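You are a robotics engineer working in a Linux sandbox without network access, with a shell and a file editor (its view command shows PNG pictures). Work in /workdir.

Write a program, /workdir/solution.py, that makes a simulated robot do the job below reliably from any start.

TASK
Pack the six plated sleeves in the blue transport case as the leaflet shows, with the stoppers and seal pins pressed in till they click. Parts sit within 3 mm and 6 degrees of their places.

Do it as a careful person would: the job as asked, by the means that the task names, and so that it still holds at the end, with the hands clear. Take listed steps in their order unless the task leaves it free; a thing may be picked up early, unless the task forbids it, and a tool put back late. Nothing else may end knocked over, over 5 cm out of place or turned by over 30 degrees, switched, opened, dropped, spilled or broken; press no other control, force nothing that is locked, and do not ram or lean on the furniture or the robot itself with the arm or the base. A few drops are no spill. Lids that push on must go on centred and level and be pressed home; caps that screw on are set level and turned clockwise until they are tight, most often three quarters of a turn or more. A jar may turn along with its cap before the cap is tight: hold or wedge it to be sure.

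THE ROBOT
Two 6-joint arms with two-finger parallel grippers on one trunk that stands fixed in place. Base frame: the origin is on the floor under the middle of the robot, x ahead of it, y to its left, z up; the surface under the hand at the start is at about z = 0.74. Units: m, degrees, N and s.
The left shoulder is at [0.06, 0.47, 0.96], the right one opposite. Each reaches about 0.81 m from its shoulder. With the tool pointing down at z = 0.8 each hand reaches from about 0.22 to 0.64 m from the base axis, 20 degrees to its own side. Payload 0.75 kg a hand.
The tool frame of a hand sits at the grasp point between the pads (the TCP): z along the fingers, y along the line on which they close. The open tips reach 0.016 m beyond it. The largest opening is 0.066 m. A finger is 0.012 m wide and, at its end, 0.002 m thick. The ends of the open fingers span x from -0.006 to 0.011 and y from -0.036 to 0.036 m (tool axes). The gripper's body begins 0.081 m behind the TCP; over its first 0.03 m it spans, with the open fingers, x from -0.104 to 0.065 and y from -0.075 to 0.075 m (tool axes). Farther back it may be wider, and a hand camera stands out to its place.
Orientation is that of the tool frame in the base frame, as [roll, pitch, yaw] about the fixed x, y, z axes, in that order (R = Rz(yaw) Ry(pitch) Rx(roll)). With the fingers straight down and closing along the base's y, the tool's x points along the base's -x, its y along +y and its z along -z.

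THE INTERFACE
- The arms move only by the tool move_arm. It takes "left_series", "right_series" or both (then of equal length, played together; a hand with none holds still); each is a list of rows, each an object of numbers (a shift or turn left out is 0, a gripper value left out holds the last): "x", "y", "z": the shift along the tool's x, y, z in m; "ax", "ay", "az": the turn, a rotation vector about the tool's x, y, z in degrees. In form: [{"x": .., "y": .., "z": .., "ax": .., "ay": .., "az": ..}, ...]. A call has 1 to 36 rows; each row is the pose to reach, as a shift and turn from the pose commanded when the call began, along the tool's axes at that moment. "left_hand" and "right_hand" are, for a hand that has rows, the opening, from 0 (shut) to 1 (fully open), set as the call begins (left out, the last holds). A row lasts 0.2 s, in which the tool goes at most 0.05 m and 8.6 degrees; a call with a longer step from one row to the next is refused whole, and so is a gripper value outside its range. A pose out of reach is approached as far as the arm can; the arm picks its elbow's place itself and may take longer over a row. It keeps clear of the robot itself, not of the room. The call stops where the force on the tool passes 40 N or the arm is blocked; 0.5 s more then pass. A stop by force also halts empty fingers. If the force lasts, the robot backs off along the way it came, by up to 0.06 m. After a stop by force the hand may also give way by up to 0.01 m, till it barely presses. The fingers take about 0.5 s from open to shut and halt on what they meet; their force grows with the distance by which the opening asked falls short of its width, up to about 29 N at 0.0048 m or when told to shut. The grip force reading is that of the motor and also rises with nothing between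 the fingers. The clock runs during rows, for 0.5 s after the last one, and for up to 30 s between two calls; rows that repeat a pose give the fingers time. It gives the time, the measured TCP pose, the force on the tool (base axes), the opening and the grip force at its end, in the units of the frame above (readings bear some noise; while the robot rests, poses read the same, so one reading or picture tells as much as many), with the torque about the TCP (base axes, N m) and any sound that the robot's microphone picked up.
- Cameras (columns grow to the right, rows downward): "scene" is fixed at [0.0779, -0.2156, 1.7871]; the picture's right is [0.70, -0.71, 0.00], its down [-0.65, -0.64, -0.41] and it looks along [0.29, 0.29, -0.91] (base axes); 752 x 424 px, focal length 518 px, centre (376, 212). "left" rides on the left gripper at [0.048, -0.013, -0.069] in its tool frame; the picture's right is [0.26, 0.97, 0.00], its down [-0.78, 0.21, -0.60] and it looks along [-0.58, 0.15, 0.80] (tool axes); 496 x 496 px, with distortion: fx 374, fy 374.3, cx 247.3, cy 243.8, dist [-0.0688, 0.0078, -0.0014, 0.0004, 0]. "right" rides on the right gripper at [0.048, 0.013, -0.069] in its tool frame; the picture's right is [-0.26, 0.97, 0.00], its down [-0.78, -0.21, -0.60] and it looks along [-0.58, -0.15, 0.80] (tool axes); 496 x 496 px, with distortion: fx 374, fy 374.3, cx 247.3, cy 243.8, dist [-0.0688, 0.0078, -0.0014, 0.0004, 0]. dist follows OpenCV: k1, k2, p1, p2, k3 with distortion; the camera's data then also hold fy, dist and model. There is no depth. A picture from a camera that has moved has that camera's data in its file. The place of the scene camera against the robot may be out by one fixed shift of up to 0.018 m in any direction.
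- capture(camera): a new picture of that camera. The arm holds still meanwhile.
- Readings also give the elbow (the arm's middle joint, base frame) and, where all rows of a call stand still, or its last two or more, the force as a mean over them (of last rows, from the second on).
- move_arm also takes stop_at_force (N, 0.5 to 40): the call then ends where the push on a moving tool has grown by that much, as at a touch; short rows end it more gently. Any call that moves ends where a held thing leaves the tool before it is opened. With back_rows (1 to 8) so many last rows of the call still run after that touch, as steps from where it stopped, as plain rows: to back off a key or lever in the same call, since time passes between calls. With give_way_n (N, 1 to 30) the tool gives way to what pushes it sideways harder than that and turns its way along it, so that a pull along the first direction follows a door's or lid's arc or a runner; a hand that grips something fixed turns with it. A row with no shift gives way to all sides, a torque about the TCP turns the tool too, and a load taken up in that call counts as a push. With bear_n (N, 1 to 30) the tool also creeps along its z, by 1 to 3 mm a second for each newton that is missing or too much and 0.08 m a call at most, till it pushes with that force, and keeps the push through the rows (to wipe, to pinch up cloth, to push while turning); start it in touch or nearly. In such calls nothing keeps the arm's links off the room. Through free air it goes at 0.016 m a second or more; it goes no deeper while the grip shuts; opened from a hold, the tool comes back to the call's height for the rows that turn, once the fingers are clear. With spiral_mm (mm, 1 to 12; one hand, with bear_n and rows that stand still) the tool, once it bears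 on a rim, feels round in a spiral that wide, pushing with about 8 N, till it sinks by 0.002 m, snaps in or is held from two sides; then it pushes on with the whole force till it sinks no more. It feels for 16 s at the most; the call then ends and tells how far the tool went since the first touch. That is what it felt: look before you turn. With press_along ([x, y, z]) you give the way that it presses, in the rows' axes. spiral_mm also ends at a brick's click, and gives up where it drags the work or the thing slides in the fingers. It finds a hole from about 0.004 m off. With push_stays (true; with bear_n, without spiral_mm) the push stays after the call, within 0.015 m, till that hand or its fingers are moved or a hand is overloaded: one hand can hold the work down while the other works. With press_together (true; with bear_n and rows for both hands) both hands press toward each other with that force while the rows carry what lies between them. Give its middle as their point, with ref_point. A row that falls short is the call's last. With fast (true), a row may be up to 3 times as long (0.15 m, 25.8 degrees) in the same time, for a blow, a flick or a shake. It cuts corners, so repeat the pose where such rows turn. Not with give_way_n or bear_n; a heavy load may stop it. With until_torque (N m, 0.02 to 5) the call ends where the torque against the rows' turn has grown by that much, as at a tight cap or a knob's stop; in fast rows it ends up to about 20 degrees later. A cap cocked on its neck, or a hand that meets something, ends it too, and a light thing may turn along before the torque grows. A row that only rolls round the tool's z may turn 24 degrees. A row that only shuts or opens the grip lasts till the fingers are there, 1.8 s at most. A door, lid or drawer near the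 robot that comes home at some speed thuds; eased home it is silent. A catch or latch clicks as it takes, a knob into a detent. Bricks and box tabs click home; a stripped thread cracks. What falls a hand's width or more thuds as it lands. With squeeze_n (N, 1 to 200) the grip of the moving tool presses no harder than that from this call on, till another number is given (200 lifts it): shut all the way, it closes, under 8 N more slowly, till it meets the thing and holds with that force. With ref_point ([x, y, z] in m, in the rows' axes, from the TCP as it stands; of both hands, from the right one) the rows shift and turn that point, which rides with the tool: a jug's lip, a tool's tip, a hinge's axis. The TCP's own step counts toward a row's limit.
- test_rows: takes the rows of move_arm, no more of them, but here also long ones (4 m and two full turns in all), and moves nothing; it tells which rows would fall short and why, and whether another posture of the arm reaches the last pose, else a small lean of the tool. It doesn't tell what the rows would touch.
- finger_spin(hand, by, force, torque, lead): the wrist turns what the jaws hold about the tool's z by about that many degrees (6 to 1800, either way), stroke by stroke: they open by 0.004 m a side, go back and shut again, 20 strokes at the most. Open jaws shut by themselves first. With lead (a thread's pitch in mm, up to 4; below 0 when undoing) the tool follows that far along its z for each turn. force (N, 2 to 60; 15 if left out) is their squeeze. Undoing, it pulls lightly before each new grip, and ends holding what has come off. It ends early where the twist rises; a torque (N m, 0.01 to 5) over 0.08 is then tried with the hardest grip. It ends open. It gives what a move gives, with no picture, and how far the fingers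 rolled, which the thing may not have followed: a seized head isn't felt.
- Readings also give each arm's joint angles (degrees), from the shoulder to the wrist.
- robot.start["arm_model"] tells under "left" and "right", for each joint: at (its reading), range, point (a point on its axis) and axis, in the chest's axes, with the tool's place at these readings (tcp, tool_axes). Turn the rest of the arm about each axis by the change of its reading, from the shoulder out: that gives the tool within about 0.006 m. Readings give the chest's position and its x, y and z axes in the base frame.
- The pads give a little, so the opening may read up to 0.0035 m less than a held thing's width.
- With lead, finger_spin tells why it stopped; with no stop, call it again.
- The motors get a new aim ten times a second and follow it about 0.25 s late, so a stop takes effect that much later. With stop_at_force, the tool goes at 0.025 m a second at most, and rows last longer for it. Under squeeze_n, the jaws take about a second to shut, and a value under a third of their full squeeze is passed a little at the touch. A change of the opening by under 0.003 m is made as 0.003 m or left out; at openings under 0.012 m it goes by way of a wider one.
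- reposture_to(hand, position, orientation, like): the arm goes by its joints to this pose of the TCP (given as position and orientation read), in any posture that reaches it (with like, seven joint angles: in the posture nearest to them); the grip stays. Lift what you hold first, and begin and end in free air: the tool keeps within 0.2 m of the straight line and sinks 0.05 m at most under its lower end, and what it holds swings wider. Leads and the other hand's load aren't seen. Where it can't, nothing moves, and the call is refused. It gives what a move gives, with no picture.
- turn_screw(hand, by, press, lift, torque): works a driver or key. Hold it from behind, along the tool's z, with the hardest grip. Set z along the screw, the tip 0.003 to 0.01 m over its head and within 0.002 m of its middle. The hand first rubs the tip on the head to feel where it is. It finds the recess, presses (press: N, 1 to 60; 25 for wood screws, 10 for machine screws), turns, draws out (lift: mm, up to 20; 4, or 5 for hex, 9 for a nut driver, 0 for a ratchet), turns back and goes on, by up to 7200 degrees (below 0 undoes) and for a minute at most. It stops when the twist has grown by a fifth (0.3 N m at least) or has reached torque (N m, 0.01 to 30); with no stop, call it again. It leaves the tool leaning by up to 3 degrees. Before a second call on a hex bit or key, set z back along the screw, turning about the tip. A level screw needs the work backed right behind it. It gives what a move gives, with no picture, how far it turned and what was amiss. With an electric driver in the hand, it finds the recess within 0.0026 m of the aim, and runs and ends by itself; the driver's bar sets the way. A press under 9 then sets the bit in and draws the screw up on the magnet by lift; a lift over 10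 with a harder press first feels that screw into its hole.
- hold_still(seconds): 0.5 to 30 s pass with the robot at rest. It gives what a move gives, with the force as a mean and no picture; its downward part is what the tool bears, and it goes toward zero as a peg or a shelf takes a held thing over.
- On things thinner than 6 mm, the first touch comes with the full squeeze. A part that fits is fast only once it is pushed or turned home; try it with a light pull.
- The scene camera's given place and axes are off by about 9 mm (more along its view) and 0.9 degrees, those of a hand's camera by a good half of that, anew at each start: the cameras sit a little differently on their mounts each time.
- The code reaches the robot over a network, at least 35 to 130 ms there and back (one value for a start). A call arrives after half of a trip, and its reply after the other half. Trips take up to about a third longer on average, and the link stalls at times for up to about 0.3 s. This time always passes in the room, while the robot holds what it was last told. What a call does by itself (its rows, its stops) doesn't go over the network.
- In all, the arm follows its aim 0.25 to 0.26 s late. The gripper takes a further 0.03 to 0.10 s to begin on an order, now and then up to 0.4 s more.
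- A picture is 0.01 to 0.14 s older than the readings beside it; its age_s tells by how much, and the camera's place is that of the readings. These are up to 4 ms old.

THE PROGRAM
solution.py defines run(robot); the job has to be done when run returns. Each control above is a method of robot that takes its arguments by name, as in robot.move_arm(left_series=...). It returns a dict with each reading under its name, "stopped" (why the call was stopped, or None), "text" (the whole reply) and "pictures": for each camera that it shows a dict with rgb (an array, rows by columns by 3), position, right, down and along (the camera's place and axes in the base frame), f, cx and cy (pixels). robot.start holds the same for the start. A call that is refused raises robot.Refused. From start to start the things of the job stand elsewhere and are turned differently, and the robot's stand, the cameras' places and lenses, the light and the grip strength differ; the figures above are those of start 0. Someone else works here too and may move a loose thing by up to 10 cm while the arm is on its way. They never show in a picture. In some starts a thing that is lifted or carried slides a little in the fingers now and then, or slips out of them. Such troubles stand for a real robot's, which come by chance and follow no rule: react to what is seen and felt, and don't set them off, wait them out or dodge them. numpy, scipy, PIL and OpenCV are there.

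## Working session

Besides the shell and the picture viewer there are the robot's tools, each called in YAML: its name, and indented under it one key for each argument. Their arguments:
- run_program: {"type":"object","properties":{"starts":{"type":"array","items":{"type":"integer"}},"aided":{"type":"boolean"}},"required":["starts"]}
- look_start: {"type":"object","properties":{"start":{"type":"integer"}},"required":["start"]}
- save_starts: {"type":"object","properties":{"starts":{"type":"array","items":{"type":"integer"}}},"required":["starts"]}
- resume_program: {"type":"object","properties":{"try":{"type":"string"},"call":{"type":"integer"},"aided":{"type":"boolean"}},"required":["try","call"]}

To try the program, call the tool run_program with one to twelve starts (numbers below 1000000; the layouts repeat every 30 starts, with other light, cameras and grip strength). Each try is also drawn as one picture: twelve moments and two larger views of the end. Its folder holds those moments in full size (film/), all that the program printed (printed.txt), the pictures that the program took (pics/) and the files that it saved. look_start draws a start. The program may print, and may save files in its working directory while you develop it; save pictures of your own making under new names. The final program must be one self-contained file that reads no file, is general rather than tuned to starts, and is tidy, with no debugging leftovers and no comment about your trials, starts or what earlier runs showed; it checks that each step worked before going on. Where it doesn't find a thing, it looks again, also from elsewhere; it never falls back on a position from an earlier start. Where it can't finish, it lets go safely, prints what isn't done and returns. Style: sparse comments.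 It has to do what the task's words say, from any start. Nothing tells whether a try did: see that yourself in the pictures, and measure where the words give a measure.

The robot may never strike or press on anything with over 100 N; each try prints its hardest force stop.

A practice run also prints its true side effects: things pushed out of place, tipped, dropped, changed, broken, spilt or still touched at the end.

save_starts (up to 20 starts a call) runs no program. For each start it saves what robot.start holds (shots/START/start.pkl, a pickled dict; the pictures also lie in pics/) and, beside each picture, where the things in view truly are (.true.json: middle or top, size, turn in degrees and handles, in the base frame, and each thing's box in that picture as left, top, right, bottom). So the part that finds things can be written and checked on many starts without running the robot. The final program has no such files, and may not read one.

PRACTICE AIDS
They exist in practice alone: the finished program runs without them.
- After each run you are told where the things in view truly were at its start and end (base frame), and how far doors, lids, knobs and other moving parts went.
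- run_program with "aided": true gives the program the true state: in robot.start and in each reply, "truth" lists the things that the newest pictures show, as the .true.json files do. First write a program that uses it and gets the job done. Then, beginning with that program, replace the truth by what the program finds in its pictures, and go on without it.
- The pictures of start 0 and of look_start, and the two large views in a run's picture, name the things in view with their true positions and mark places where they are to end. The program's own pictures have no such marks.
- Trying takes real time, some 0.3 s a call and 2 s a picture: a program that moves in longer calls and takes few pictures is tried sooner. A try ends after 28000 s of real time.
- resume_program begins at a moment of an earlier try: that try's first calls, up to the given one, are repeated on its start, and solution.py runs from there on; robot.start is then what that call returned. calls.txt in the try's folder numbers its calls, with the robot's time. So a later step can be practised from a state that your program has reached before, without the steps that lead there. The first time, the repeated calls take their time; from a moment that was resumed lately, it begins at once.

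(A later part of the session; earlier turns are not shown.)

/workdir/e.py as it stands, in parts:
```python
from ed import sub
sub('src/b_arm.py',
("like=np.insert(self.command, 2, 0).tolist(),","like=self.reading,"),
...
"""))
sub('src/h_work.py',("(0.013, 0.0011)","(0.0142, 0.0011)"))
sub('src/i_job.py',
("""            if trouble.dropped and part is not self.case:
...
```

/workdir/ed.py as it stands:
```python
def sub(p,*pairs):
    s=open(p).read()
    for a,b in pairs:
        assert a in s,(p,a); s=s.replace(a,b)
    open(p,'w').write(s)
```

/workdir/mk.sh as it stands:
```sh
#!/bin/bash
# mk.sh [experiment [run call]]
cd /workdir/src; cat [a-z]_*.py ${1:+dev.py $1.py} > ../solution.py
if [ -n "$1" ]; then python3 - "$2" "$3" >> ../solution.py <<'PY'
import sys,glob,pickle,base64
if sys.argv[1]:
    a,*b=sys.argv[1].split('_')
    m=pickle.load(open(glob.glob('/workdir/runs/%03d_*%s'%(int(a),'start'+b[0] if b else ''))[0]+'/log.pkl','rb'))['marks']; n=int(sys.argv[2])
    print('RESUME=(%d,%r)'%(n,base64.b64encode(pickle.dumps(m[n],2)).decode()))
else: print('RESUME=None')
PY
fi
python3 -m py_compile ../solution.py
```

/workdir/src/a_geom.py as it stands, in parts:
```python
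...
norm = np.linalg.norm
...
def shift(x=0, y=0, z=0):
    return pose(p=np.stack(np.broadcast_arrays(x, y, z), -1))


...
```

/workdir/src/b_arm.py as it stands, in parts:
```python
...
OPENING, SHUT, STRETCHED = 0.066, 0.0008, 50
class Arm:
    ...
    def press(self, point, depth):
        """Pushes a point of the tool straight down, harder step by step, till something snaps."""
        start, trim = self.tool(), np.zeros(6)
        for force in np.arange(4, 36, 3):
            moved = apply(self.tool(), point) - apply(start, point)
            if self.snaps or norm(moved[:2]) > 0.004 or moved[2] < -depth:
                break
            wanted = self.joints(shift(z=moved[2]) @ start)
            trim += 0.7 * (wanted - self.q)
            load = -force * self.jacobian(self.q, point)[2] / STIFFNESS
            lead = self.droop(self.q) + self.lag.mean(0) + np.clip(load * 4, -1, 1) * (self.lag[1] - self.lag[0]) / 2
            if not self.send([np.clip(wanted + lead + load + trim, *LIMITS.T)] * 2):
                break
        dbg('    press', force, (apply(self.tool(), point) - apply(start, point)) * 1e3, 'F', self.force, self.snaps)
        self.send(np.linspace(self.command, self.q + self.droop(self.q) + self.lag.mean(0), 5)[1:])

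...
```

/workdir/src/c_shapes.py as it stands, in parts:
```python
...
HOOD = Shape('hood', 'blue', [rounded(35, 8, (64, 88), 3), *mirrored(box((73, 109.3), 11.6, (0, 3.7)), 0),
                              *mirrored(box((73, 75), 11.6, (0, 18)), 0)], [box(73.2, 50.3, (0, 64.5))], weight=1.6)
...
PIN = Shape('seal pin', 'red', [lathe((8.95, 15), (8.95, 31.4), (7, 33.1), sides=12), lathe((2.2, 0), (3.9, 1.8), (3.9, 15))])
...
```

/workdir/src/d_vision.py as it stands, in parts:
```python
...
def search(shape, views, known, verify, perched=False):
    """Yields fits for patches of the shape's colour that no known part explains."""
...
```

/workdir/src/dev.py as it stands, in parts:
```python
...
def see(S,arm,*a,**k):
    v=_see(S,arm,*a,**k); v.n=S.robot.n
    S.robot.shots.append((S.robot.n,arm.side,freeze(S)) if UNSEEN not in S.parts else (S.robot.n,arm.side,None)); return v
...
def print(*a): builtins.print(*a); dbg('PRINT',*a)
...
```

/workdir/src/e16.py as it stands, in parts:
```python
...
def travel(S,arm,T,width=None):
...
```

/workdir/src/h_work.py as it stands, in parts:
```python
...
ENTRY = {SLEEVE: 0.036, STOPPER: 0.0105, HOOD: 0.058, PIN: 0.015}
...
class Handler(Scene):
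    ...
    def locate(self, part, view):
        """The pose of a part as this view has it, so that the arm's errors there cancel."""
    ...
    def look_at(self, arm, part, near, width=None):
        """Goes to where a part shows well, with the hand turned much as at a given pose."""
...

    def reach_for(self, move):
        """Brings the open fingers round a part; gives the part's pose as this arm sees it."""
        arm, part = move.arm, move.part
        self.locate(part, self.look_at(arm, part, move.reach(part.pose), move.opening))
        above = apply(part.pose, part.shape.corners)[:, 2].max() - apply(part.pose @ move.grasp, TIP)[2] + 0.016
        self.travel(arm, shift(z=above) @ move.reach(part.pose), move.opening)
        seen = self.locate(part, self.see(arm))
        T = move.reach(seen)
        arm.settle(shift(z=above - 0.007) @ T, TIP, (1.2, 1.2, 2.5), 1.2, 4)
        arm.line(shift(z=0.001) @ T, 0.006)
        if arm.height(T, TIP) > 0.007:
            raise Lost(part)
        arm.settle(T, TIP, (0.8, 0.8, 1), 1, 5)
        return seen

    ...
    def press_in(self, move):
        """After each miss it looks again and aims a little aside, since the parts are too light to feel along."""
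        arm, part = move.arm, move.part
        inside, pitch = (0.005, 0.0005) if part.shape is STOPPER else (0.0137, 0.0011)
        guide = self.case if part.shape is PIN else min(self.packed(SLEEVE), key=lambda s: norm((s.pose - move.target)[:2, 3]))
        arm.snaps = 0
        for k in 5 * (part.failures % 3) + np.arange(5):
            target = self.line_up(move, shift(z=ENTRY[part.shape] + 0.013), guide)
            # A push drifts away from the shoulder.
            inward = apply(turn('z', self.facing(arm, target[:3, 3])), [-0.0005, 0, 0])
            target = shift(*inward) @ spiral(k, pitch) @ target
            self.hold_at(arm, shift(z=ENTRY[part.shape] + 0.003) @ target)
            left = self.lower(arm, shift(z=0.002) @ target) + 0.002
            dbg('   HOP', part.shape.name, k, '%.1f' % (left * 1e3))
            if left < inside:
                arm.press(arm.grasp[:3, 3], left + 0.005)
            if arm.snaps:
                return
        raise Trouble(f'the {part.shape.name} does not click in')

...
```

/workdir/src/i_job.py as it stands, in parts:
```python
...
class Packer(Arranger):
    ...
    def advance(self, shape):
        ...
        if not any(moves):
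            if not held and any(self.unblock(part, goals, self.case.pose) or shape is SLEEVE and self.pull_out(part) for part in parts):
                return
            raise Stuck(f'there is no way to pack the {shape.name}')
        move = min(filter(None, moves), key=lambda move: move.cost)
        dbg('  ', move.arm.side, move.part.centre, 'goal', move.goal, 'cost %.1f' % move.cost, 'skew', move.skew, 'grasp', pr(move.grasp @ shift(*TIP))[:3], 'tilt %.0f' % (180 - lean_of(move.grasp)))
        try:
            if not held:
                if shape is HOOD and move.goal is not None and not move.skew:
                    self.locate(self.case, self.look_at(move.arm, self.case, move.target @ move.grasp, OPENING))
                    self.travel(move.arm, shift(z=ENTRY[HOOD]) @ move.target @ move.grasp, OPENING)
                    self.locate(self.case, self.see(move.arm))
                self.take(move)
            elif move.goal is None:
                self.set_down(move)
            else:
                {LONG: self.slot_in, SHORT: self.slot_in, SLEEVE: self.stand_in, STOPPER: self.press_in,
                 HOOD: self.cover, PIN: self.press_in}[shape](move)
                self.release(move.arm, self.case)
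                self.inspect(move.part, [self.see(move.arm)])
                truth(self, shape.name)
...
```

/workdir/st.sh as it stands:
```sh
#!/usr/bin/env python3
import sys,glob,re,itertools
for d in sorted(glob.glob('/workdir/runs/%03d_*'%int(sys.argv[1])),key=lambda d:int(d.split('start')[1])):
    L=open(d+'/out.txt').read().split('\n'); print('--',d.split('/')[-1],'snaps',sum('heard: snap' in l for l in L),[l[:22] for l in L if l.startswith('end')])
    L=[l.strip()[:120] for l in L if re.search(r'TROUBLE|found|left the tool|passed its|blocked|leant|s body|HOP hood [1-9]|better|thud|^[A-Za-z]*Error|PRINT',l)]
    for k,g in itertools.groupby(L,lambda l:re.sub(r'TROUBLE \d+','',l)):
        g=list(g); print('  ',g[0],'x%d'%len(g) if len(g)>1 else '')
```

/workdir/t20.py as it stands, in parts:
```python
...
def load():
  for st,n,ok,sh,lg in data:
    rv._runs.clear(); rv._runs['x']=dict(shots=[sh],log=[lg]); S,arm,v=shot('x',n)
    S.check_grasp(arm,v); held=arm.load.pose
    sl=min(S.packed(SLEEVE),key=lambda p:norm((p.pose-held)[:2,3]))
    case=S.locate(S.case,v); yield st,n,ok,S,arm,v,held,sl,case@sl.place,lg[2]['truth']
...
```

run_program:
  starts: [99,100,101,102,103,104,105,106]

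```text
start 99: the program ran to its end; ended at 1529 s after 847 calls; force stops 0; side effects: none; picture: runs/041_start99/film.png
truly, at the start (base frame, m): transport case middle [0.461, 0.087, 0.76], turned -92.0 degrees; long divider middle [0.624, 0.329, 0.765], turned -90.0 degrees; short divider middle [0.554, 0.329, 0.765], turned -90.0 degrees; short divider middle [0.589, 0.329, 0.765], turned -90.0 degrees; plated sleeve middle [0.633, 0.199, 0.769], turned -69.0 degrees; plated sleeve middle [0.323, 0.464, 0.769], turned -126.0 degrees; plated sleeve middle [0.411, 0.459, 0.769], turned 162.0 degrees; plated sleeve middle [0.308, 0.347, 0.769], turned -58.0 degrees; plated sleeve middle [0.329, 0.275, 0.769], turned -99.0 degrees; plated sleeve middle [0.386, 0.387, 0.769], turned 157.0 degrees; clear hood middle [0.692, -0.255, 0.784], turned -47.0 degrees; green stopper middle [0.414, 0.297, 0.753], turned 4.0 degrees; green stopper middle [0.627, 0.088, 0.753], turned 93.0 degrees; green stopper middle [0.333, 0.167, 0.753], turned 30.0 degrees; green stopper middle [0.568, 0.134, 0.753], turned 12.0 degrees; green stopper middle [0.29, -0.072, 0.753], turned -18.0 degrees
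truly, at the end (base frame, m): transport case middle [0.465, 0.083, 0.76], turned -92.0 degrees; long divider middle [0.465, 0.083, 0.761], turned -92.0 degrees; short divider middle [0.466, 0.106, 0.761], turned -2.0 degrees; short divider middle [0.465, 0.061, 0.761], turned -2.0 degrees; plated sleeve middle [0.487, 0.037, 0.773], turned -67.0 degrees; plated sleeve middle [0.487, 0.083, 0.773], turned -127.0 degrees; plated sleeve middle [0.442, 0.084, 0.773], turned 119.0 degrees; plated sleeve middle [0.442, 0.039, 0.773], turned -33.0 degrees; plated sleeve middle [0.444, 0.129, 0.773], turned -100.0 degrees; plated sleeve middle [0.49, 0.127, 0.773], turned 159.0 degrees; clear hood middle [0.466, 0.084, 0.804], turned 88.0 degrees; green stopper middle [0.444, 0.129, 0.805], turned -8.0 degrees; green stopper middle [0.487, 0.083, 0.805], turned 54.0 degrees; green stopper middle [0.442, 0.084, 0.805], turned 35.0 degrees; green stopper middle [0.442, 0.039, 0.805], turned 22.0 degrees; green stopper middle [0.49, 0.127, 0.805], turned 36.0 degrees
The case is packed and sealed.

start 100: the program ran to its end; ended at 2072 s after 1036 calls; force stops 0; side effects: none; picture: runs/041_start100/film.png
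truly, at the start (base frame, m): transport case middle [0.556, 0.083, 0.76], turned -90.0 degrees; long divider middle [0.691, 0.306, 0.765], turned -96.0 degrees; short divider middle [0.621, 0.313, 0.765], turned -96.0 degrees; short divider middle [0.656, 0.309, 0.765], turned -96.0 degrees; plated sleeve middle [0.344, 0.147, 0.769], turned -167.0 degrees; plated sleeve middle [0.402, -0.027, 0.769], turned 71.0 degrees; plated sleeve middle [0.479, 0.297, 0.769], turned -104.0 degrees; plated sleeve middle [0.464, 0.168, 0.769], turned 105.0 degrees; plated sleeve middle [0.54, 0.521, 0.769], turned 11.0 degrees; plated sleeve middle [0.528, 0.357, 0.769], turned -99.0 degrees; clear hood middle [0.675, -0.123, 0.784], turned 90.0 degrees; green stopper middle [0.47, -0.115, 0.753], turned 167.0 degrees; green stopper middle [0.416, -0.085, 0.753], turned 1.0 degrees; green stopper middle [0.563, -0.132, 0.753], turned 91.0 degrees; green stopper middle [0.486, -0.24, 0.753], turned 150.0 degrees; green stopper middle [0.379, -0.151, 0.753], turned -76.0 degrees
truly, at the end (base frame, m): transport case middle [0.564, 0.08, 0.76], turned -90.0 degrees; long divider middle [0.564, 0.08, 0.761], turned -90.0 degrees; short divider middle [0.564, 0.102, 0.761], turned 0.0 degrees; short divider middle [0.563, 0.058, 0.761], turned 0.0 degrees; plated sleeve middle [0.585, 0.081, 0.773], turned 118.0 degrees; plated sleeve middle [0.586, 0.125, 0.773], turned 95.0 degrees; plated sleeve middle [0.586, 0.035, 0.773], turned 145.0 degrees; plated sleeve middle [0.541, 0.125, 0.773], turned 112.0 degrees; plated sleeve middle [0.54, 0.081, 0.773], turned -64.0 degrees; plated sleeve middle [0.54, 0.037, 0.773], turned -174.0 degrees; clear hood middle [0.564, 0.08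, 0.804], turned -90.0 degrees; green stopper middle [0.586, 0.125, 0.805], turned -154.0 degrees; green stopper middle [0.54, 0.037, 0.805], turned 14.0 degrees; green stopper middle [0.586, 0.035, 0.805], turned 155.0 degrees; green stopper middle [0.541, 0.125, 0.805], turned -156.0 degrees; green stopper middle [0.585, 0.081, 0.805], turned -32.0 degrees
The case is packed and sealed.

start 101: the program ran to its end; ended at 1678 s after 903 calls; force stops 0; side effects: none; picture: runs/041_start101/film.png
truly, at the start (base frame, m): transport case middle [0.458, -0.016, 0.76], turned -95.0 degrees; long divider middle [0.606, 0.255, 0.765], turned -98.0 degrees; short divider middle [0.537, 0.266, 0.765], turned -98.0 degrees; short divider middle [0.572, 0.261, 0.765], turned -98.0 degrees; plated sleeve middle [0.456, 0.325, 0.769], turned -43.0 degrees; plated sleeve middle [0.36, 0.095, 0.769], turned 162.0 degrees; plated sleeve middle [0.726, 0.264, 0.769], turned 46.0 degrees; plated sleeve middle [0.422, 0.232, 0.769], turned -102.0 degrees; plated sleeve middle [0.462, 0.138, 0.769], turned 171.0 degrees; plated sleeve middle [0.297, 0.071, 0.769], turned -151.0 degrees; clear hood middle [0.601, -0.315, 0.784], turned -91.0 degrees; green stopper middle [0.604, 0.002, 0.753], turned 172.0 degrees; green stopper middle [0.505, -0.328, 0.753], turned 19.0 degrees; green stopper middle [0.348, -0.16, 0.753], turned -74.0 degrees; green stopper middle [0.41, -0.211, 0.753], turned -58.0 degrees; green stopper middle [0.579, 0.127, 0.753], turned -41.0 degrees
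truly, at the end (base frame, m): transport case middle [0.437, 0.017, 0.76], turned -75.0 degrees; long divider middle [0.437, 0.017, 0.761], turned -75.0 degrees; short divider middle [0.431, 0.039, 0.761], turned 16.0 degrees; short divider middle [0.443, -0.005, 0.761], turned 16.0 degrees; plated sleeve middle [0.404, 0.053, 0.773], turned -78.0 degrees; plated sleeve middle [0.415, 0.01, 0.773], turned 162.0 degrees; plated sleeve middle [0.471, -0.02, 0.773], turned -13.0 degrees; plated sleeve middle [0.457, 0.023, 0.773], turned -121.0 degrees; plated sleeve middle [0.428, -0.032, 0.773], turned 146.0 degrees; plated sleeve middle [0.446, 0.066, 0.773], turned -104.0 degrees; clear hood middle [0.437, 0.017, 0.804], turned -75.0 degrees; green stopper middle [0.446, 0.066, 0.805], turned -127.0 degrees; green stopper middle [0.428, -0.032, 0.805], turned 65.0 degrees; green stopper middle [0.404, 0.053, 0.805], turned -136.0 degrees; green stopper middle [0.471, -0.02, 0.805], turned -97.0 degrees; green stopper middle [0.415, 0.01, 0.805], turned -60.0 degrees
The case is packed and sealed.

start 102: the program ran to its end; ended at 1993 s after 1046 calls; force stops 0; side effects: none; picture: runs/041_start102/film.png
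truly, at the start (base frame, m): transport case middle [0.5, 0.13, 0.76], turned -90.0 degrees; long divider middle [0.583, 0.408, 0.765], turned -97.0 degrees; short divider middle [0.513, 0.417, 0.765], turned -97.0 degrees; short divider middle [0.548, 0.412, 0.765], turned -97.0 degrees; plated sleeve middle [0.356, 0.306, 0.769], turned -178.0 degrees; plated sleeve middle [0.742, 0.372, 0.769], turned -179.0 degrees; plated sleeve middle [0.352, 0.231, 0.769], turned 66.0 degrees; plated sleeve middle [0.343, 0.553, 0.769], turned -149.0 degrees; plated sleeve middle [0.411, -0.055, 0.769], turned 77.0 degrees; plated sleeve middle [0.585, 0.255, 0.769], turned 97.0 degrees; clear hood middle [0.554, -0.141, 0.784], turned -101.0 degrees; green stopper middle [0.616, 0.107, 0.753], turned -81.0 degrees; green stopper middle [0.431, -0.153, 0.753], turned -167.0 degrees; green stopper middle [0.334, -0.089, 0.753], turned 109.0 degrees; green stopper middle [0.301, 0.053, 0.753], turned -79.0 degrees; green stopper middle [0.367, -0.174, 0.753], turned -52.0 degrees
truly, at the end (base frame, m): transport case middle [0.465, 0.181, 0.76], turned -72.0 degrees; long divider middle [0.465, 0.181, 0.761], turned 108.0 degrees; short divider middle [0.472, 0.159, 0.761], turned -163.0 degrees; short divider middle [0.459, 0.202, 0.761], turned -162.0 degrees; plated sleeve middle [0.487, 0.187, 0.773], turned -135.0 degrees; plated sleeve middle [0.5, 0.145, 0.773], turned 102.0 degrees; plated sleeve middle [0.431, 0.216, 0.773], turned 70.0 degrees; plated sleeve middle [0.458, 0.131, 0.773], turned 148.0 degrees; plated sleeve middle [0.473, 0.23, 0.773], turned 22.0 degrees; plated sleeve middle [0.444, 0.175, 0.773], turned 89.0 degrees; clear hood middle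 [0.465, 0.181, 0.804], turned -72.0 degrees; green stopper middle [0.458, 0.131, 0.805], turned -38.0 degrees; green stopper middle [0.473, 0.23, 0.805], turned -123.0 degrees; green stopper middle [0.5, 0.145, 0.805], turned 140.0 degrees; green stopper middle [0.431, 0.216, 0.805], turned -76.0 degrees; green stopper middle [0.444, 0.175, 0.805], turned -8.0 degrees
The case is packed and sealed.

start 103: the program ran to its end; ended at 1775 s after 927 calls; force stops 0; side effects: none; picture: runs/041_start103/film.png
truly, at the start (base frame, m): transport case middle [0.531, 0.008, 0.76], turned -169.0 degrees; long divider middle [0.586, 0.297, 0.765], turned -89.0 degrees; short divider middle [0.516, 0.296, 0.765], turned -89.0 degrees; short divider middle [0.551, 0.296, 0.765], turned -89.0 degrees; plated sleeve middle [0.318, 0.184, 0.769], turned 45.0 degrees; plated sleeve middle [0.29, 0.005, 0.769], turned 175.0 degrees; plated sleeve middle [0.679, 0.285, 0.769], turned 80.0 degrees; plated sleeve middle [0.369, -0.071, 0.769], turned 121.0 degrees; plated sleeve middle [0.437, 0.352, 0.769], turned -96.0 degrees; plated sleeve middle [0.442, 0.196, 0.769], turned 102.0 degrees; clear hood middle [0.534, -0.199, 0.784], turned -50.0 degrees; green stopper middle [0.302, -0.087, 0.753], turned 17.0 degrees; green stopper middle [0.314, -0.178, 0.753], turned -2.0 degrees; green stopper middle [0.576, -0.394, 0.753], turned -155.0 degrees; green stopper middle [0.266, -0.178, 0.753], turned -179.0 degrees; green stopper middle [0.415, -0.378, 0.753], turned 156.0 degrees
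truly, at the end (base frame, m): transport case middle [0.426, 0.077, 0.76], turned 105.0 degrees; long divider middle [0.425, 0.077, 0.761], turned -75.0 degrees; short divider middle [0.42, 0.099, 0.761], turned 15.0 degrees; plated sleeve middle [0.414, 0.029, 0.773], turned 32.0 degrees; plated sleeve middle [0.404, 0.071, 0.773], turned -168.0 degrees; plated sleeve middle [0.46, 0.041, 0.773], turned 164.0 degrees; plated sleeve middle [0.392, 0.114, 0.773], turned -124.0 degrees; plated sleeve middle [0.436, 0.127, 0.773], turned 115.0 degrees; clear hood middle [0.426, 0.078, 0.804], turned 105.0 degrees; green stopper middle [0.46, 0.041, 0.805], turned 61.0 degrees; green stopper middle [0.404, 0.071, 0.805], turned -106.0 degrees; green stopper middle [0.414, 0.029, 0.805], turned -137.0 degrees; green stopper middle [0.447, 0.083, 0.805], turned 61.0 degrees; green stopper middle [0.392, 0.114, 0.805], turned 94.0 degrees; green stopper middle [0.436, 0.127, 0.805], turned -170.0 degrees; seal pin middle [0.451, -0.017, 0.766], turned -95.0 degrees
The case is packed and sealed.

start 104: the program ran to its end; ended at 1659 s after 843 calls; force stops 0; side effects: none; picture: runs/041_start104/film.png
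truly, at the start (base frame, m): transport case middle [0.538, 0.028, 0.76], turned 22.0 degrees; long divider middle [0.603, 0.249, 0.765], turned -94.0 degrees; short divider middle [0.534, 0.254, 0.765], turned -94.0 degrees; short divider middle [0.568, 0.251, 0.765], turned -94.0 degrees; plated sleeve middle [0.319, 0.418, 0.769], turned -117.0 degrees; plated sleeve middle [0.378, 0.261, 0.769], turned 54.0 degrees; plated sleeve middle [0.289, 0.233, 0.769], turned -121.0 degrees; plated sleeve middle [0.413, 0.375, 0.769], turned 112.0 degrees; plated sleeve middle [0.294, 0.337, 0.769], turned 87.0 degrees; plated sleeve middle [0.603, 0.411, 0.769], turned -16.0 degrees; clear hood middle [0.555, -0.289, 0.784], turned 85.0 degrees; green stopper middle [0.5, -0.118, 0.753], turned -39.0 degrees; green stopper middle [0.569, -0.129, 0.753], turned 153.0 degrees; green stopper middle [0.376, -0.372, 0.753], turned 26.0 degrees; green stopper middle [0.355, -0.308, 0.753], turned 131.0 degrees; green stopper middle [0.376, -0.061, 0.753], turned 128.0 degrees
truly, at the end (base frame, m): transport case middle [0.416, 0.1, 0.76], turned -60.0 degrees; long divider middle [0.417, 0.1, 0.761], turned -60.0 degrees; short divider middle [0.405, 0.12, 0.761], turned 30.0 degrees; short divider middle [0.428, 0.081, 0.761], turned 30.0 degrees; plated sleeve middle [0.414, 0.149, 0.773], turned -118.0 degrees; plated sleeve middle [0.397, 0.088, 0.773], turned 41.0 degrees; plated sleeve middle [0.374, 0.126, 0.773], turned -125.0 degrees; plated sleeve middle [0.435, 0.11, 0.773], turned 113.0 degrees; plated sleeve middle [0.458, 0.073, 0.773], turned 104.0 degrees; plated sleeve middle [0.42, 0.049, 0.773], turned -54.0 degrees; clear hood middle [0.417,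 0.1, 0.804], turned -60.0 degrees; green stopper middle [0.42, 0.049, 0.805], turned -16.0 degrees; green stopper middle [0.397, 0.088, 0.805], turned -147.0 degrees; green stopper middle [0.414, 0.149, 0.805], turned -48.0 degrees; green stopper middle [0.435, 0.11, 0.805], turned 41.0 degrees; green stopper middle [0.458, 0.073, 0.805], turned 140.0 degrees
The case is packed and sealed.

start 105: the program ran to its end; ended at 1736 s after 951 calls; force stops 0; side effects: none; picture: runs/041_start105/film.png
truly, at the start (base frame, m): transport case middle [0.527, 0.06, 0.76], turned 155.0 degrees; long divider middle [0.535, 0.319, 0.765], turned -87.0 degrees; short divider middle [0.465, 0.316, 0.765], turned -87.0 degrees; short divider middle [0.5, 0.318, 0.765], turned -87.0 degrees; plated sleeve middle [0.284, 0.177, 0.769], turned 70.0 degrees; plated sleeve middle [0.307, -0.078, 0.769], turned 46.0 degrees; plated sleeve middle [0.38, 0.234, 0.769], turned 173.0 degrees; plated sleeve middle [0.3, 0.431, 0.769], turned 166.0 degrees; plated sleeve middle [0.351, 0.116, 0.769], turned 100.0 degrees; plated sleeve middle [0.375, 0.37, 0.769], turned 176.0 degrees; clear hood middle [0.556, -0.307, 0.784], turned 18.0 degrees; green stopper middle [0.366, -0.323, 0.753], turned -59.0 degrees; green stopper middle [0.378, -0.173, 0.753], turned -136.0 degrees; green stopper middle [0.485, -0.108, 0.753], turned -89.0 degrees; green stopper middle [0.48, -0.189, 0.753], turned -44.0 degrees; green stopper middle [0.372, -0.08, 0.753], turned 123.0 degrees
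truly, at the end (base frame, m): transport case middle [0.442, 0.096, 0.76], turned 105.0 degrees; long divider middle [0.442, 0.095, 0.761], turned -75.0 degrees; short divider middle [0.447, 0.074, 0.761], turned 15.0 degrees; short divider middle [0.437, 0.117, 0.761], turned 15.0 degrees; plated sleeve middle [0.42, 0.09, 0.773], turned 59.0 degrees; plated sleeve middle [0.476, 0.058, 0.773], turned 93.0 degrees; plated sleeve middle [0.453, 0.145, 0.773], turned -175.0 degrees; plated sleeve middle [0.464, 0.102, 0.773], turned 107.0 degrees; plated sleeve middle [0.432, 0.046, 0.773], turned 85.0 degrees; plated sleeve middle [0.409, 0.134, 0.773], turned 148.0 degrees; clear hood middle [0.443, 0.095, 0.804], turned 105.0 degrees; green stopper middle [0.453, 0.145, 0.805], turned 32.0 degrees; green stopper middle [0.409, 0.134, 0.805], turned 132.0 degrees; green stopper middle [0.432, 0.046, 0.805], turned -106.0 degrees; green stopper middle [0.42, 0.09, 0.805], turned 64.0 degrees; green stopper middle [0.476, 0.058, 0.805], turned 138.0 degrees
The case is packed and sealed.

start 106: the program ran to its end; ended at 1807 s after 938 calls; force stops 0; side effects: none; picture: runs/041_start106/film.png
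truly, at the start (base frame, m): transport case middle [0.619, 0.07, 0.76], turned 94.0 degrees; long divider middle [0.648, 0.441, 0.765], turned -71.0 degrees; short divider middle [0.581, 0.418, 0.765], turned -71.0 degrees; short divider middle [0.615, 0.429, 0.765], turned -71.0 degrees; plated sleeve middle [0.484, -0.069, 0.769], turned -111.0 degrees; plated sleeve middle [0.432, 0.405, 0.769], turned 169.0 degrees; plated sleeve middle [0.493, 0.399, 0.769], turned 106.0 degrees; plated sleeve middle [0.359, 0.343, 0.769], turned -144.0 degrees; plated sleeve middle [0.461, 0.236, 0.769], turned -11.0 degrees; plated sleeve middle [0.479, 0.172, 0.769], turned -178.0 degrees; clear hood middle [0.67, -0.195, 0.784], turned -96.0 degrees; green stopper middle [0.463, -0.156, 0.753], turned -4.0 degrees; green stopper middle [0.348, 0.081, 0.753], turned -104.0 degrees; green stopper middle [0.46, 0.012, 0.753], turned 114.0 degrees; green stopper middle [0.497, 0.068, 0.753], turned 116.0 degrees; green stopper middle [0.55, 0.239, 0.753], turned 16.0 degrees
truly, at the end (base frame, m): transport case middle [0.401, -0.082, 0.76], turned 77.0 degrees; long divider middle [0.401, -0.082, 0.761], turned -103.0 degrees; plated sleeve middle [0.422, -0.088, 0.773], turned -103.0 degrees; plated sleeve middle [0.368, -0.121, 0.773], turned -142.0 degrees; plated sleeve middle [0.433, -0.044, 0.773], turned 22.0 degrees; plated sleeve middle [0.412, -0.131, 0.773], turned 145.0 degrees; plated sleeve middle [0.388, -0.033, 0.773], turned 165.0 degrees; clear hood middle [0.401, -0.082, 0.804], turned -103.0 degrees; green stopper middle [0.368, -0.121, 0.805], turned 59.0 degrees; green stopper middle [0.433, -0.044, 0.805], turned -104.0 degrees; green stopper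 middle [0.422, -0.088, 0.805], turned 89.0 degrees; green stopper middle [0.388, -0.033, 0.805], turned 104.0 degrees; green stopper middle [0.379, -0.076, 0.805], turned -50.0 degrees; seal pin middle [0.378, -0.177, 0.766], turned -56.0 degrees; divider rack middle [0.615, 0.43, 0.749], turned -70.0 degrees; pin block middle [0.4, 0.13, 0.75], turned -90.0 degrees
The case is packed and sealed.
```

```bash
cd /workdir; cp -r src old/src_041; ./st.sh 41 | grep -v better; for d in runs/041*; do echo $d $(grep -E 'HOP (stopper|seal)' $d/out.txt | awk '{printf "%s ", $NF}'); done
```

```text
-- 041_start99 snaps 8 ['end real 1872 cpu 42 [']
   PRINT The case is packed and sealed. 
-- 041_start100 snaps 8 ['end real 2539 cpu 74 [']
   TROUBLE 183 the long divider does not slide in 
   TROUBLE 233 the short divider does not slide in 
   TROUBLE 858 the seal pin sits askew in the hand 
   HOP hood 1 -0.2 
   PRINT The case is packed and sealed. 
-- 041_start101 snaps 8 ['end real 1967 cpu 55 [']
   TROUBLE 358 lost sight of the sleeve 
   PRINT The case is packed and sealed. 
-- 041_start102 snaps 8 ['end real 2412 cpu 69 [']
   TROUBLE 855 lost sight of the hood 
   TROUBLE 1009 the seal pin does not click in 
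   PRINT The case is packed and sealed. 
-- 041_start103 snaps 8 ['end real 2022 cpu 52 [']
   PRINT The case is packed and sealed. 
-- 041_start104 snaps 8 ['end real 1925 cpu 48 [']
   TROUBLE 337 lost sight of the sleeve 
   PRINT The case is packed and sealed. 
-- 041_start105 snaps 8 ['end real 2081 cpu 53 [']
   PRINT The case is packed and sealed. 
-- 041_start106 snaps 8 ['end real 2188 cpu 51 [']
   PRINT The case is packed and sealed. 
runs/041_start100 1.9 2.8 2.0 1.7 2.0 2.8 11.4 11.7
runs/041_start101 7.9 1.9 2.5 2.3 1.6 2.9 2.4 11.4 6.3
runs/041_start102 2.7 1.9 2.0 2.5 2.3 2.8 6.6 14.7 16.5 16.0 16.9 16.8 16.7 17.1 13.3
runs/041_start103 2.1 1.6 1.5 2.8 1.6 1.9 6.0 11.6
runs/041_start104 1.5 1.6 2.3 2.0 2.1 2.7 11.5 5.1
runs/041_start105 1.8 2.4 2.3 7.9 1.8 2.1 2.8 11.1 5.3
runs/041_start106 2.9 2.0 2.0 1.9 0.9 1.4 10.4 4.8
runs/041_start99 3.2 1.7 2.4 2.7 1.8 2.6 12.7 10.3
```

```bash
cd /workdir && grep -vE 'settle|TRUE|lower|bring' runs/041_start102/out.txt | tail -58 | cut -c1-130
```

```text
   HOP seal pin 0 6.6
   [call 955] None ['heard: snap']
    press 16 [-0.65  0.18 -5.62] F [ 0.7 -3.  13.5] 1
   measure 959 case 38 46 [-0.5  0.5 -0.5 -0.  -0.  -0.1] sd [0.8  0.52 0.28]
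   measure 959 seal pin 52 54 [ 0.2  0.3  0.7  0.  -0.1 -0. ] sd [0.1  0.77 0.24]
   SEAT [ 97.7  -0.3   9.4   0.    0.1 159.5]
== call 960 t 1843.0 real 2126 seal pin
   right [ 0.34 -0.05  0.75] goal 0 cost 10.9 skew 0 grasp [ 1.3  0.  24. ] tilt 60
   measure 964 seal pin 63 65 [-6.4 -2.  -0.1 -0.  -0.   0.6] sd [0.13 0.2  0.93]
   measure 966 seal pin 81 81 [ 0.  -0.1  0.5  0.   0.1  0.2] sd [0.12 0.1  0.61]
   gripped 0.0165 [-0.   0.4 -0.3 -0.3 -0.3 -0.2] q [ 69.69  61.7   51.35 -27.11  84.09 -47.16]
   in hand 975 seal pin [(69, 72), (70, 72), (70, 71)] [ 0.2 -0.   0.1  0.  -0.1 -0. ] w 0.0165
== call 975 t 1881.3 real 2160 seal pin
   right [ 0.33 -0.05  0.78] goal 0 cost 8.1 skew 0 grasp [ 1.3  0.  24. ] tilt 60
   in hand 978 seal pin [(43, 70), (58, 69), (57, 68)] [-0.9 -0.   1.8 -0.3 -1.   0.5] w 0.0165
   measure 978 case 24 30 [-0.7  0.8  0.1 -0.  -0.  -0. ] sd [1.22 2.03 1.08]
   off [ 0.5 -0.3 -1.   0.3 -0.7  0.1]
   HOP seal pin 0 14.7
   in hand 985 seal pin [(57, 70), (57, 70), (58, 69)] [ 0.   0.  -0.  -0.   0.2 -0. ] w 0.0165
   measure 985 case 25 32 [ 0.5  1.1 -0.1 -0.1  0.1  0.3] sd [1.26 2.08 1.15]
   off [-2.1  0.5 -0.9 -0.1  0.1  0.1]
   HOP seal pin 1 16.5
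   in hand 991 seal pin [(57, 70), (57, 70), (59, 69)] [-0.   0.  -0.   0.   0.1 -0. ] w 0.0165
   measure 991 case 22 30 [ 0.4  0.4 -0.2 -0.   0.1  0.1] sd [1.22 1.97 1.19]
   off [-0.6 -0.4  0.9 -0.2  0.2 -0.2]
   HOP seal pin 2 16.0
   in hand 997 seal pin [(58, 70), (58, 70), (58, 69)] [-0.   0.  -0.  -0.   0.3 -0. ] w 0.0165
   measure 997 case 23 30 [-0.3  0.2 -0.2 -0.   0.   0.1] sd [1.24 2.02 1.18]
   off [-1.1  0.9 -0.1 -0.2  0.3  0.4]
   HOP seal pin 3 16.9
   in hand 1005 seal pin [(57, 70), (57, 70), (58, 69)] [-0.  -0.   0.  -0.   0.1 -0. ] w 0.0165
   measure 1005 case 26 32 [ 0.1  0.1 -0.1  0.   0.   0.1] sd [1.17 1.93 1.1 ]
   off [-0.2 -0.1 -0.5  0.3  0.3  0.1]
   HOP seal pin 4 16.8
== call 1009 t 1935.8 real 2284 seal pin
TROUBLE 1009 the seal pin does not click in
== call 1010 t 1939.2 real 2289 seal pin
   right [0.5  0.09 0.79] goal 0 cost 8.4 skew 0 grasp [ 1.3  0.  24. ] tilt 60
   in hand 1012 seal pin [(57, 70), (57, 70), (58, 69)] [ 0.   0.  -0.  -0.   0.1  0. ] w 0.0165
   measure 1012 case 25 32 [ 0.6  0.3 -0.3 -0.1  0.1 -0.1] sd [1.25 2.05 1.13]
   off [-1.   1.1 -0.5  0.2 -0.  -0.3]
   HOP seal pin 5 16.7
   in hand 1018 seal pin [(57, 70), (57, 70), (58, 69)] [-0.  0.  0. -0.  0.  0.] w 0.0165
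   measure 1018 case 25 31 [ 0.3  0.1 -0.3 -0.   0.1  0.4] sd [1.22 1.96 1.15]
   off [-0.5  2.3  0.3  0.4  0.1 -0. ]
   HOP seal pin 6 17.1
   in hand 1025 seal pin [(57, 70), (57, 70), (58, 69)] [-0.  -0.  -0.   0.   0.1 -0. ] w 0.0165
   measure 1025 case 23 32 [-0.1 -0.3 -0.2  0.   0.   0. ] sd [1.14 1.85 1.11]
   off [ 0.8  0.6  1.5  0.1  0.2 -0.1]
   HOP seal pin 7 13.3
   [call 1036] None ['heard: snap']
    press 16 [ -0.38  -0.29 -12.01] F [-1.4 -0.5 17.8] 1
   measure 1040 case 19 27 [ 0.5  0.  -0.2 -0.   0.  -0.2] sd [1.2  1.95 1.11]
   measure 1040 seal pin 51 59 [-0.9 -1.9  2.6 -0.  -0.1  0. ] sd [0.28 0.72 0.25]
   SEAT [-100.8    3.6   11.3   -0.1    0.   -29.8]
PRINT The case is packed and sealed.
== call 1046 t 1992.5 real 2412 end
end real 2412 cpu 69 ['VmHWM:\t  627096 kB\n']
```

```bash
cd /workdir && python3 rv.py 41_102 3 1 975 978 1040 -975 -1005 -1040 && echo ok
```

```text
ok
```

View /workdir/v/a.png

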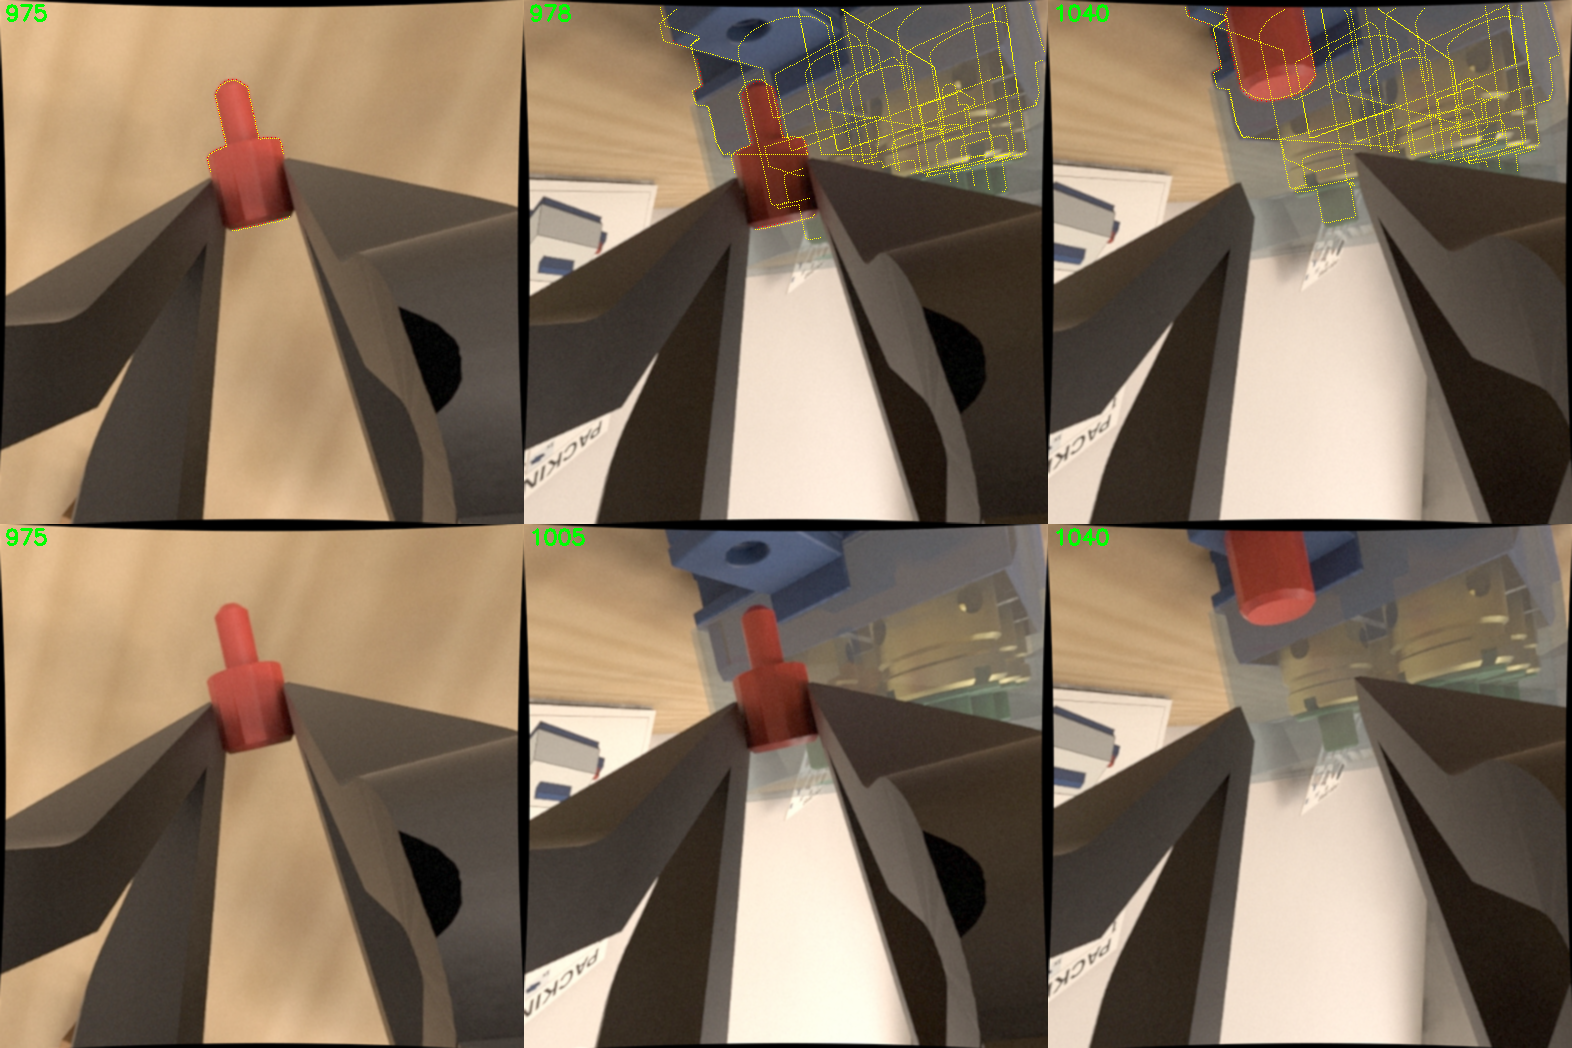

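```bash
cd /workdir && cat > t50.py <<'EOF'
import glob,re,pickle,numpy as np
for d in sorted(glob.glob('runs/03[679]_*')+glob.glob('runs/04[01]_*')):
    L=open(d+'/out.txt').read().split('\n'); D=None
    for i,l in enumerate(L):
        m=re.search(r'HOP seal pin (\d+) (\S+)',l)
        if not m: continue
        c=[x for x in L[max(0,i-25):i] if 'measure' in x and ' case ' in x]
        sd=re.search(r'sd \[(.*)\]',c[-1])[1] if c else ''
        s=re.search(r'call (\d+)\].*snap',L[i+1])
        if not s:
            if m[1]=='0': print(d[5:],'MISS',m[2],'sd',sd)
            continue
        f=int(re.search(r'press (\d+)',L[i+2])[1]); n=int(s[1]); k=(f-4)//3
        if float(m[2])<12.3 and f<22: continue
        D=D or {x[3]:x for x in pickle.load(open(d+'/log.pkl','rb'))['log']}
        side='left' if 'left_series' in D[n][1] else 'right'
        z=np.array([D[j][2][side+'_position'][2] for j in range(n-k,n+1)])
        print(d[5:],m[1],m[2],((z[0]-z[1:])*1e3).round(1),'sd',sd)
EOF
python3 t50.py; grep -h -B12 'HOP seal pin 0' runs/039*/out.txt runs/04[01]*/out.txt | grep 'measure.*case' | sed -E 's/.*sd \[//; s/\]//' | awk '{m=($1>$2?$1:$2); printf "%.1f\n", m}' | sort -n | tr '\n' ' '
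```

```text
036_start68 0 5.5 [0.2 0.3 0.5 0.7 1.2 5.4] sd 0.93 0.83 1.24
036_start71 0 12.4 [ 0.8  5.   7.6  8.3 12.7] sd 1.41 1.82 1.24
036_start73 0 12.4 [ 1.8  3.1  7.8  9.3 13.4] sd 0.3  0.34 0.25
036_start74 0 12.9 [ 1.5  6.   8.1 12.6] sd 0.78 2.17 1.24
036_start74 MISS 15.0 sd 1.84 1.13 1.49
036_start75 0 10.9 [ 0.7  4.9  5.8  6.2  7.1  7.9  8.1 11.8] sd 0.25 0.27 0.29
037_start72 0 13.1 [ 1.   4.3  7.   8.2 12.2] sd 0.28 0.23 0.24
037_start72 MISS 15.8 sd 1.1  1.2  1.25
037_start72 MISS 16.6 sd 1.16 1.6  1.22
037_start72 2 13.5 [ 1.4  6.5  8.5  9.2 13.5] sd 0.48 0.64 0.57
037_start76 MISS 14.7 sd 2.   0.56 1.5 
037_start80 0 9.5 [ 0.3  3.8  4.6  4.9  5.3  5.5  6.8 12. ] sd 0.21 0.26 0.26
037_start82 0 12.6 [ 1.6  6.3  8.8 13.5] sd 0.79 1.61 1.  
039_start83 0 13.2 [ 1.5  5.8  7.6  8.6 12.8] sd 0.21 0.21 0.23
039_start83 0 12.6 [ 1.   5.1  6.9 11.8] sd 0.26 0.39 0.39
039_start84 0 12.8 [ 1.9  6.3  8.2 12.9] sd 0.3  0.45 0.27
039_start86 0 12.9 [ 1.3  6.   8.3 12.4] sd 1.44 1.58 1.13
039_start89 0 12.7 [ 0.3  2.3  7.4 12.8] sd 0.22 0.22 0.26
039_start90 5 13.6 [ 2.5  6.6  8.9 13.4] sd 0.37 0.35 0.33
040_start95 0 13.5 [ 2.   6.9  9.6 14.6] sd 0.25 0.42 0.46
040_start95 0 12.7 [ 1.4  5.5  7.9 12.9] sd 0.7  2.24 1.12
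040_start96 0 9.6 [ 0.2  3.9  5.7  6.1  7.  11.8] sd 0.24 0.24 0.24
041_start102 MISS 14.7 sd 1.22 2.03 1.08
041_start102 7 13.3 [ 0.9  5.1  7.8 12.2] sd 1.14 1.85 1.11
041_start99 0 12.7 [ 0.5  2.1  6.3  8.6 12.3] sd 0.54 0.27 0.26
0.2 0.2 0.2 0.2 0.2 0.2 0.2 0.2 0.3 0.3 0.3 0.3 0.3 0.3 0.3 0.3 0.3 0.3 0.3 0.3 0.3 0.3 0.3 0.4 0.4 0.4 0.4 0.5 0.5 0.5 0.5 0.5 0.5 0.5 0.6 0.6 0.7 0.8 0.8 0.9 1.3 1.4 1.5 1.5 1.6 1.6 1.6 2.0 2.0 2.2 2.2 2.4 
```

```bash
cd /workdir && cat > t51.py <<'EOF'
import glob,re,numpy as np
P,H=[],[]
def v(l): return np.array(re.findall(r'\[([^\]]*)\]',l)[0].split(),float),np.array(re.findall(r'\[([^\]]*)\]',l)[1].split(),float)
for d in sorted(glob.glob('runs/03[679]_*')+glob.glob('runs/04[01]_*')):
    for b in open(d+'/out.txt').read().split('== call')[1:]:
        L=b.split('\n'); c=[v(l) for l in L if 'measure' in l and ' case ' in l]
        if L[0].endswith('seal pin') and 'HOP seal pin 0' in b and c and c[0][1][:2].max()<0.8: P.append(np.hypot(*c[0][0][:2]))
        if L[0].endswith('hood') and 'gripped' in b and 'goal 0' in b and len(c)==2 and 'AUDIT' not in b: H.append((np.hypot(*c[0][0][:2]),np.hypot(*c[1][0][:2])))
print('pin',np.sort(P).round(1)); H=np.array(H); print('hood far',np.sort(H[:,0]).round(1)); print('hood near',np.sort(H[:,1]).round(1))
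EOF
python3 t51.py
```

```text
pin [0.1 0.1 0.1 0.1 0.2 0.2 0.3 0.3 0.4 0.5 0.5 0.5 0.5 0.5 0.5 0.6 0.6 0.6
 0.7 0.7 0.8 0.8 0.8 0.9 0.9 0.9 1.  1.  1.  1.  1.1 1.1 1.2 1.2 1.2 1.2
 1.2 1.3 1.3 1.3 1.3 1.4 1.5 1.5 1.6 1.7 1.7 1.7 1.8 1.9 2.1 2.1 2.7 2.8
 2.8]
hood far [0.2 0.2 0.2 0.2 0.3 0.4 0.4 0.4 0.5 0.5 0.5 0.5 0.6 0.6 0.6 0.6 0.7 0.7
 0.7 0.8 0.8 0.8 0.8 0.8 0.8 0.8 0.9 0.9 0.9 0.9 1.  1.1 1.1 1.1 1.3 1.3
 1.4 1.4 1.4 1.5 2.7]
hood near [0.  0.1 0.2 0.2 0.2 0.2 0.2 0.2 0.3 0.3 0.3 0.3 0.3 0.3 0.3 0.3 0.3 0.4
 0.4 0.4 0.4 0.5 0.6 0.6 0.6 0.6 0.6 0.7 0.7 0.8 0.8 0.8 0.9 0.9 0.9 0.9
 0.9 0.9 0.9 1.  1.8]
```

```bash
cd /workdir && python3 - <<'EOF'
from ed import sub
sub('src/b_arm.py',("""            if self.snaps or norm(moved[:2]) > 0.004 or moved[2] < -depth:
""","""            on_rim = force > 14 and depth + moved[2] > 0.015
            if self.snaps or on_rim or norm(moved[:2]) > 0.004 or moved[2] < -depth:
"""))
sub('src/h_work.py',("(0.0137, 0.0011)","(0.014, 0.0011)"),
("""    def reach_for(self, move):
""","""    def preview(self, move):
        \"\"\"Sights the case with the hand still empty, as little of it will show past the load.\"\"\"
        arm, T = move.arm, move.target @ move.grasp
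        self.locate(self.case, self.look_at(arm, self.case, T, OPENING))
        if move.part.shape is HOOD:
            self.travel(arm, shift(z=ENTRY[HOOD]) @ T, OPENING)
            self.locate(self.case, self.see(arm))

    def reach_for(self, move):
"""))
sub('src/i_job.py',("""                if shape is HOOD and move.goal is not None and not move.skew:
                    self.locate(self.case, self.look_at(move.arm, self.case, move.target @ move.grasp, OPENING))
                    self.travel(move.arm, shift(z=ENTRY[HOOD]) @ move.target @ move.grasp, OPENING)
                    self.locate(self.case, self.see(move.arm))
""","""                if shape in (HOOD, PIN) and move.goal is not None and not move.skew:
                    self.preview(move)
"""))
EOF
python3 fuzz.py n 0 2 | cut -c1-200; ./mk.sh e10; grep -B3 -A22 'TROUBLE 183' runs/041_start100/out.txt | cut -c1-130 | head -30; grep -B14 'TROUBLE 183' runs/041_start100/out.txt | cut -c1-130 | head -12
```

```text
n 0 27_0: [q3=46] skew-35 [q3=46] piL10> diL7 diL5 diL6 slL4 slL4 slL4 slL5 slL5 slL6 stL4 stR4 stL5 stL5 stL5 stR6 hoR7 piR7 piL14> piL7 | 16 s
n 1 27_1: caR9> diL5 diL4 diL5 slL4 slL4 slL4 slL4 slL5 slL7 stR5 stR6 stR7 stR7 stR7 stR8> stL4 hoR14> [q3=45] hoL9 piL7 piL17> piR8 | 15 s
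    lower [ 1.95  0.33 33.52] Fz 4.3
    lower [ 2.5   0.15 33.4 ] Fz 9.1
== call 183 t 568.3 real 584 long divider
TROUBLE 183 the long divider does not slide in
== call 184 t 571.5 real 588 long divider
   left [0.56 0.08 0.81] goal 0 cost 6.3 skew 0 grasp [-34.   0.  24.] tilt 30
   in hand 186 long divider [(153, 166), (153, 161), (154, 162)] [ 0.   0.  -0.   0.   0.1 -0. ] w 0.0017
   measure 186 case 119 119 [-1.7 -1.1  0.7  0.3  0.  -0.5] sd [0.09 0.26 0.18]
   off [-0.7  0.8  0.6 -0.2 -0.3  0.5]
    settle 7 [-0.48 -0.4   1.77  0.11  0.14 -0.4 ]
    bring [-0.8 -0.8 -0.2 -0.1  0.1  0.1] Fz 1.4
    bring [-0.7 -1.4 -0.9 -0.  -0.  -0.1] Fz 0.7
    bring [-0.9 -0.2 -1.5 -0.1  0.2 -0. ] Fz -4.1
    settle 2 [ 0.6  -0.6   0.99 -0.2   0.05  0.02]
    lower [ 0.7   0.38 32.37] Fz 2.8
    lower [-0.49  0.72 27.52] Fz 0.7
    lower [-1.02  0.64 21.97] Fz 2.0
    lower [ 2.01 -1.   20.49] Fz 3.4
    lower [-1.24  0.77 15.2 ] Fz 3.4
    lower [-1.15  1.03  9.83] Fz 2.8
    lower [-0.55  0.31  5.03] Fz 2.5
    lower [-0.31 -0.38  1.6 ] Fz 3.2
    lower [ 0.5  -1.08  1.2 ] Fz 4.2
    lower [ 1.88 -1.18  0.99] Fz 7.9
   measure 211 case 134 141 [ 1.3 -2.4  0.6  0.   0.2  0.1] sd [0.12 0.18 0.11]
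   measure 211 long divider 163 170 [-1.4 -0.3  0.1 -0.2  0.1 -0.2] sd [0.11 2.09 1.39]
   in hand 172 long divider [(149, 164), (150, 160), (149, 161)] [ 0.1 -0.  -0.   0.2 -0.1 -0.3] w 0.0017
== call 172 t 551.0 real 564 long divider
   left [0.66 0.32 0.79] goal 0 cost 6.1 skew 0 grasp [-34.   0.  24.] tilt 30
   in hand 174 long divider [(152, 165), (153, 161), (154, 161)] [ 0.   0.  -0.   0.   0.1  0. ] w 0.0017
   measure 174 case 119 119 [-0.4  1.6  0.5  0.2  0.  -0.1] sd [0.09 0.31 0.18]
   off [ 2.3  0.6  1.7  0.1 -0.4 -0.1]
    settle 1 [ 0.28 -0.23 -1.34 -0.15 -0.03  0.03]
    bring [ 1.4 -0.6 -0.1 -0.2 -0.1  0.2] Fz 2.4
    bring [-0.3  0.1 -0.5 -0.4 -0.1  0.3] Fz 0.7
    bring [ 0.3  1.3  0.7 -0.   0.3  0.1] Fz -2.2
    settle 2 [ 1.22 -0.68  0.77 -0.37 -0.38  0.51]
    lower [ 1.95  0.33 33.52] Fz 4.3
```

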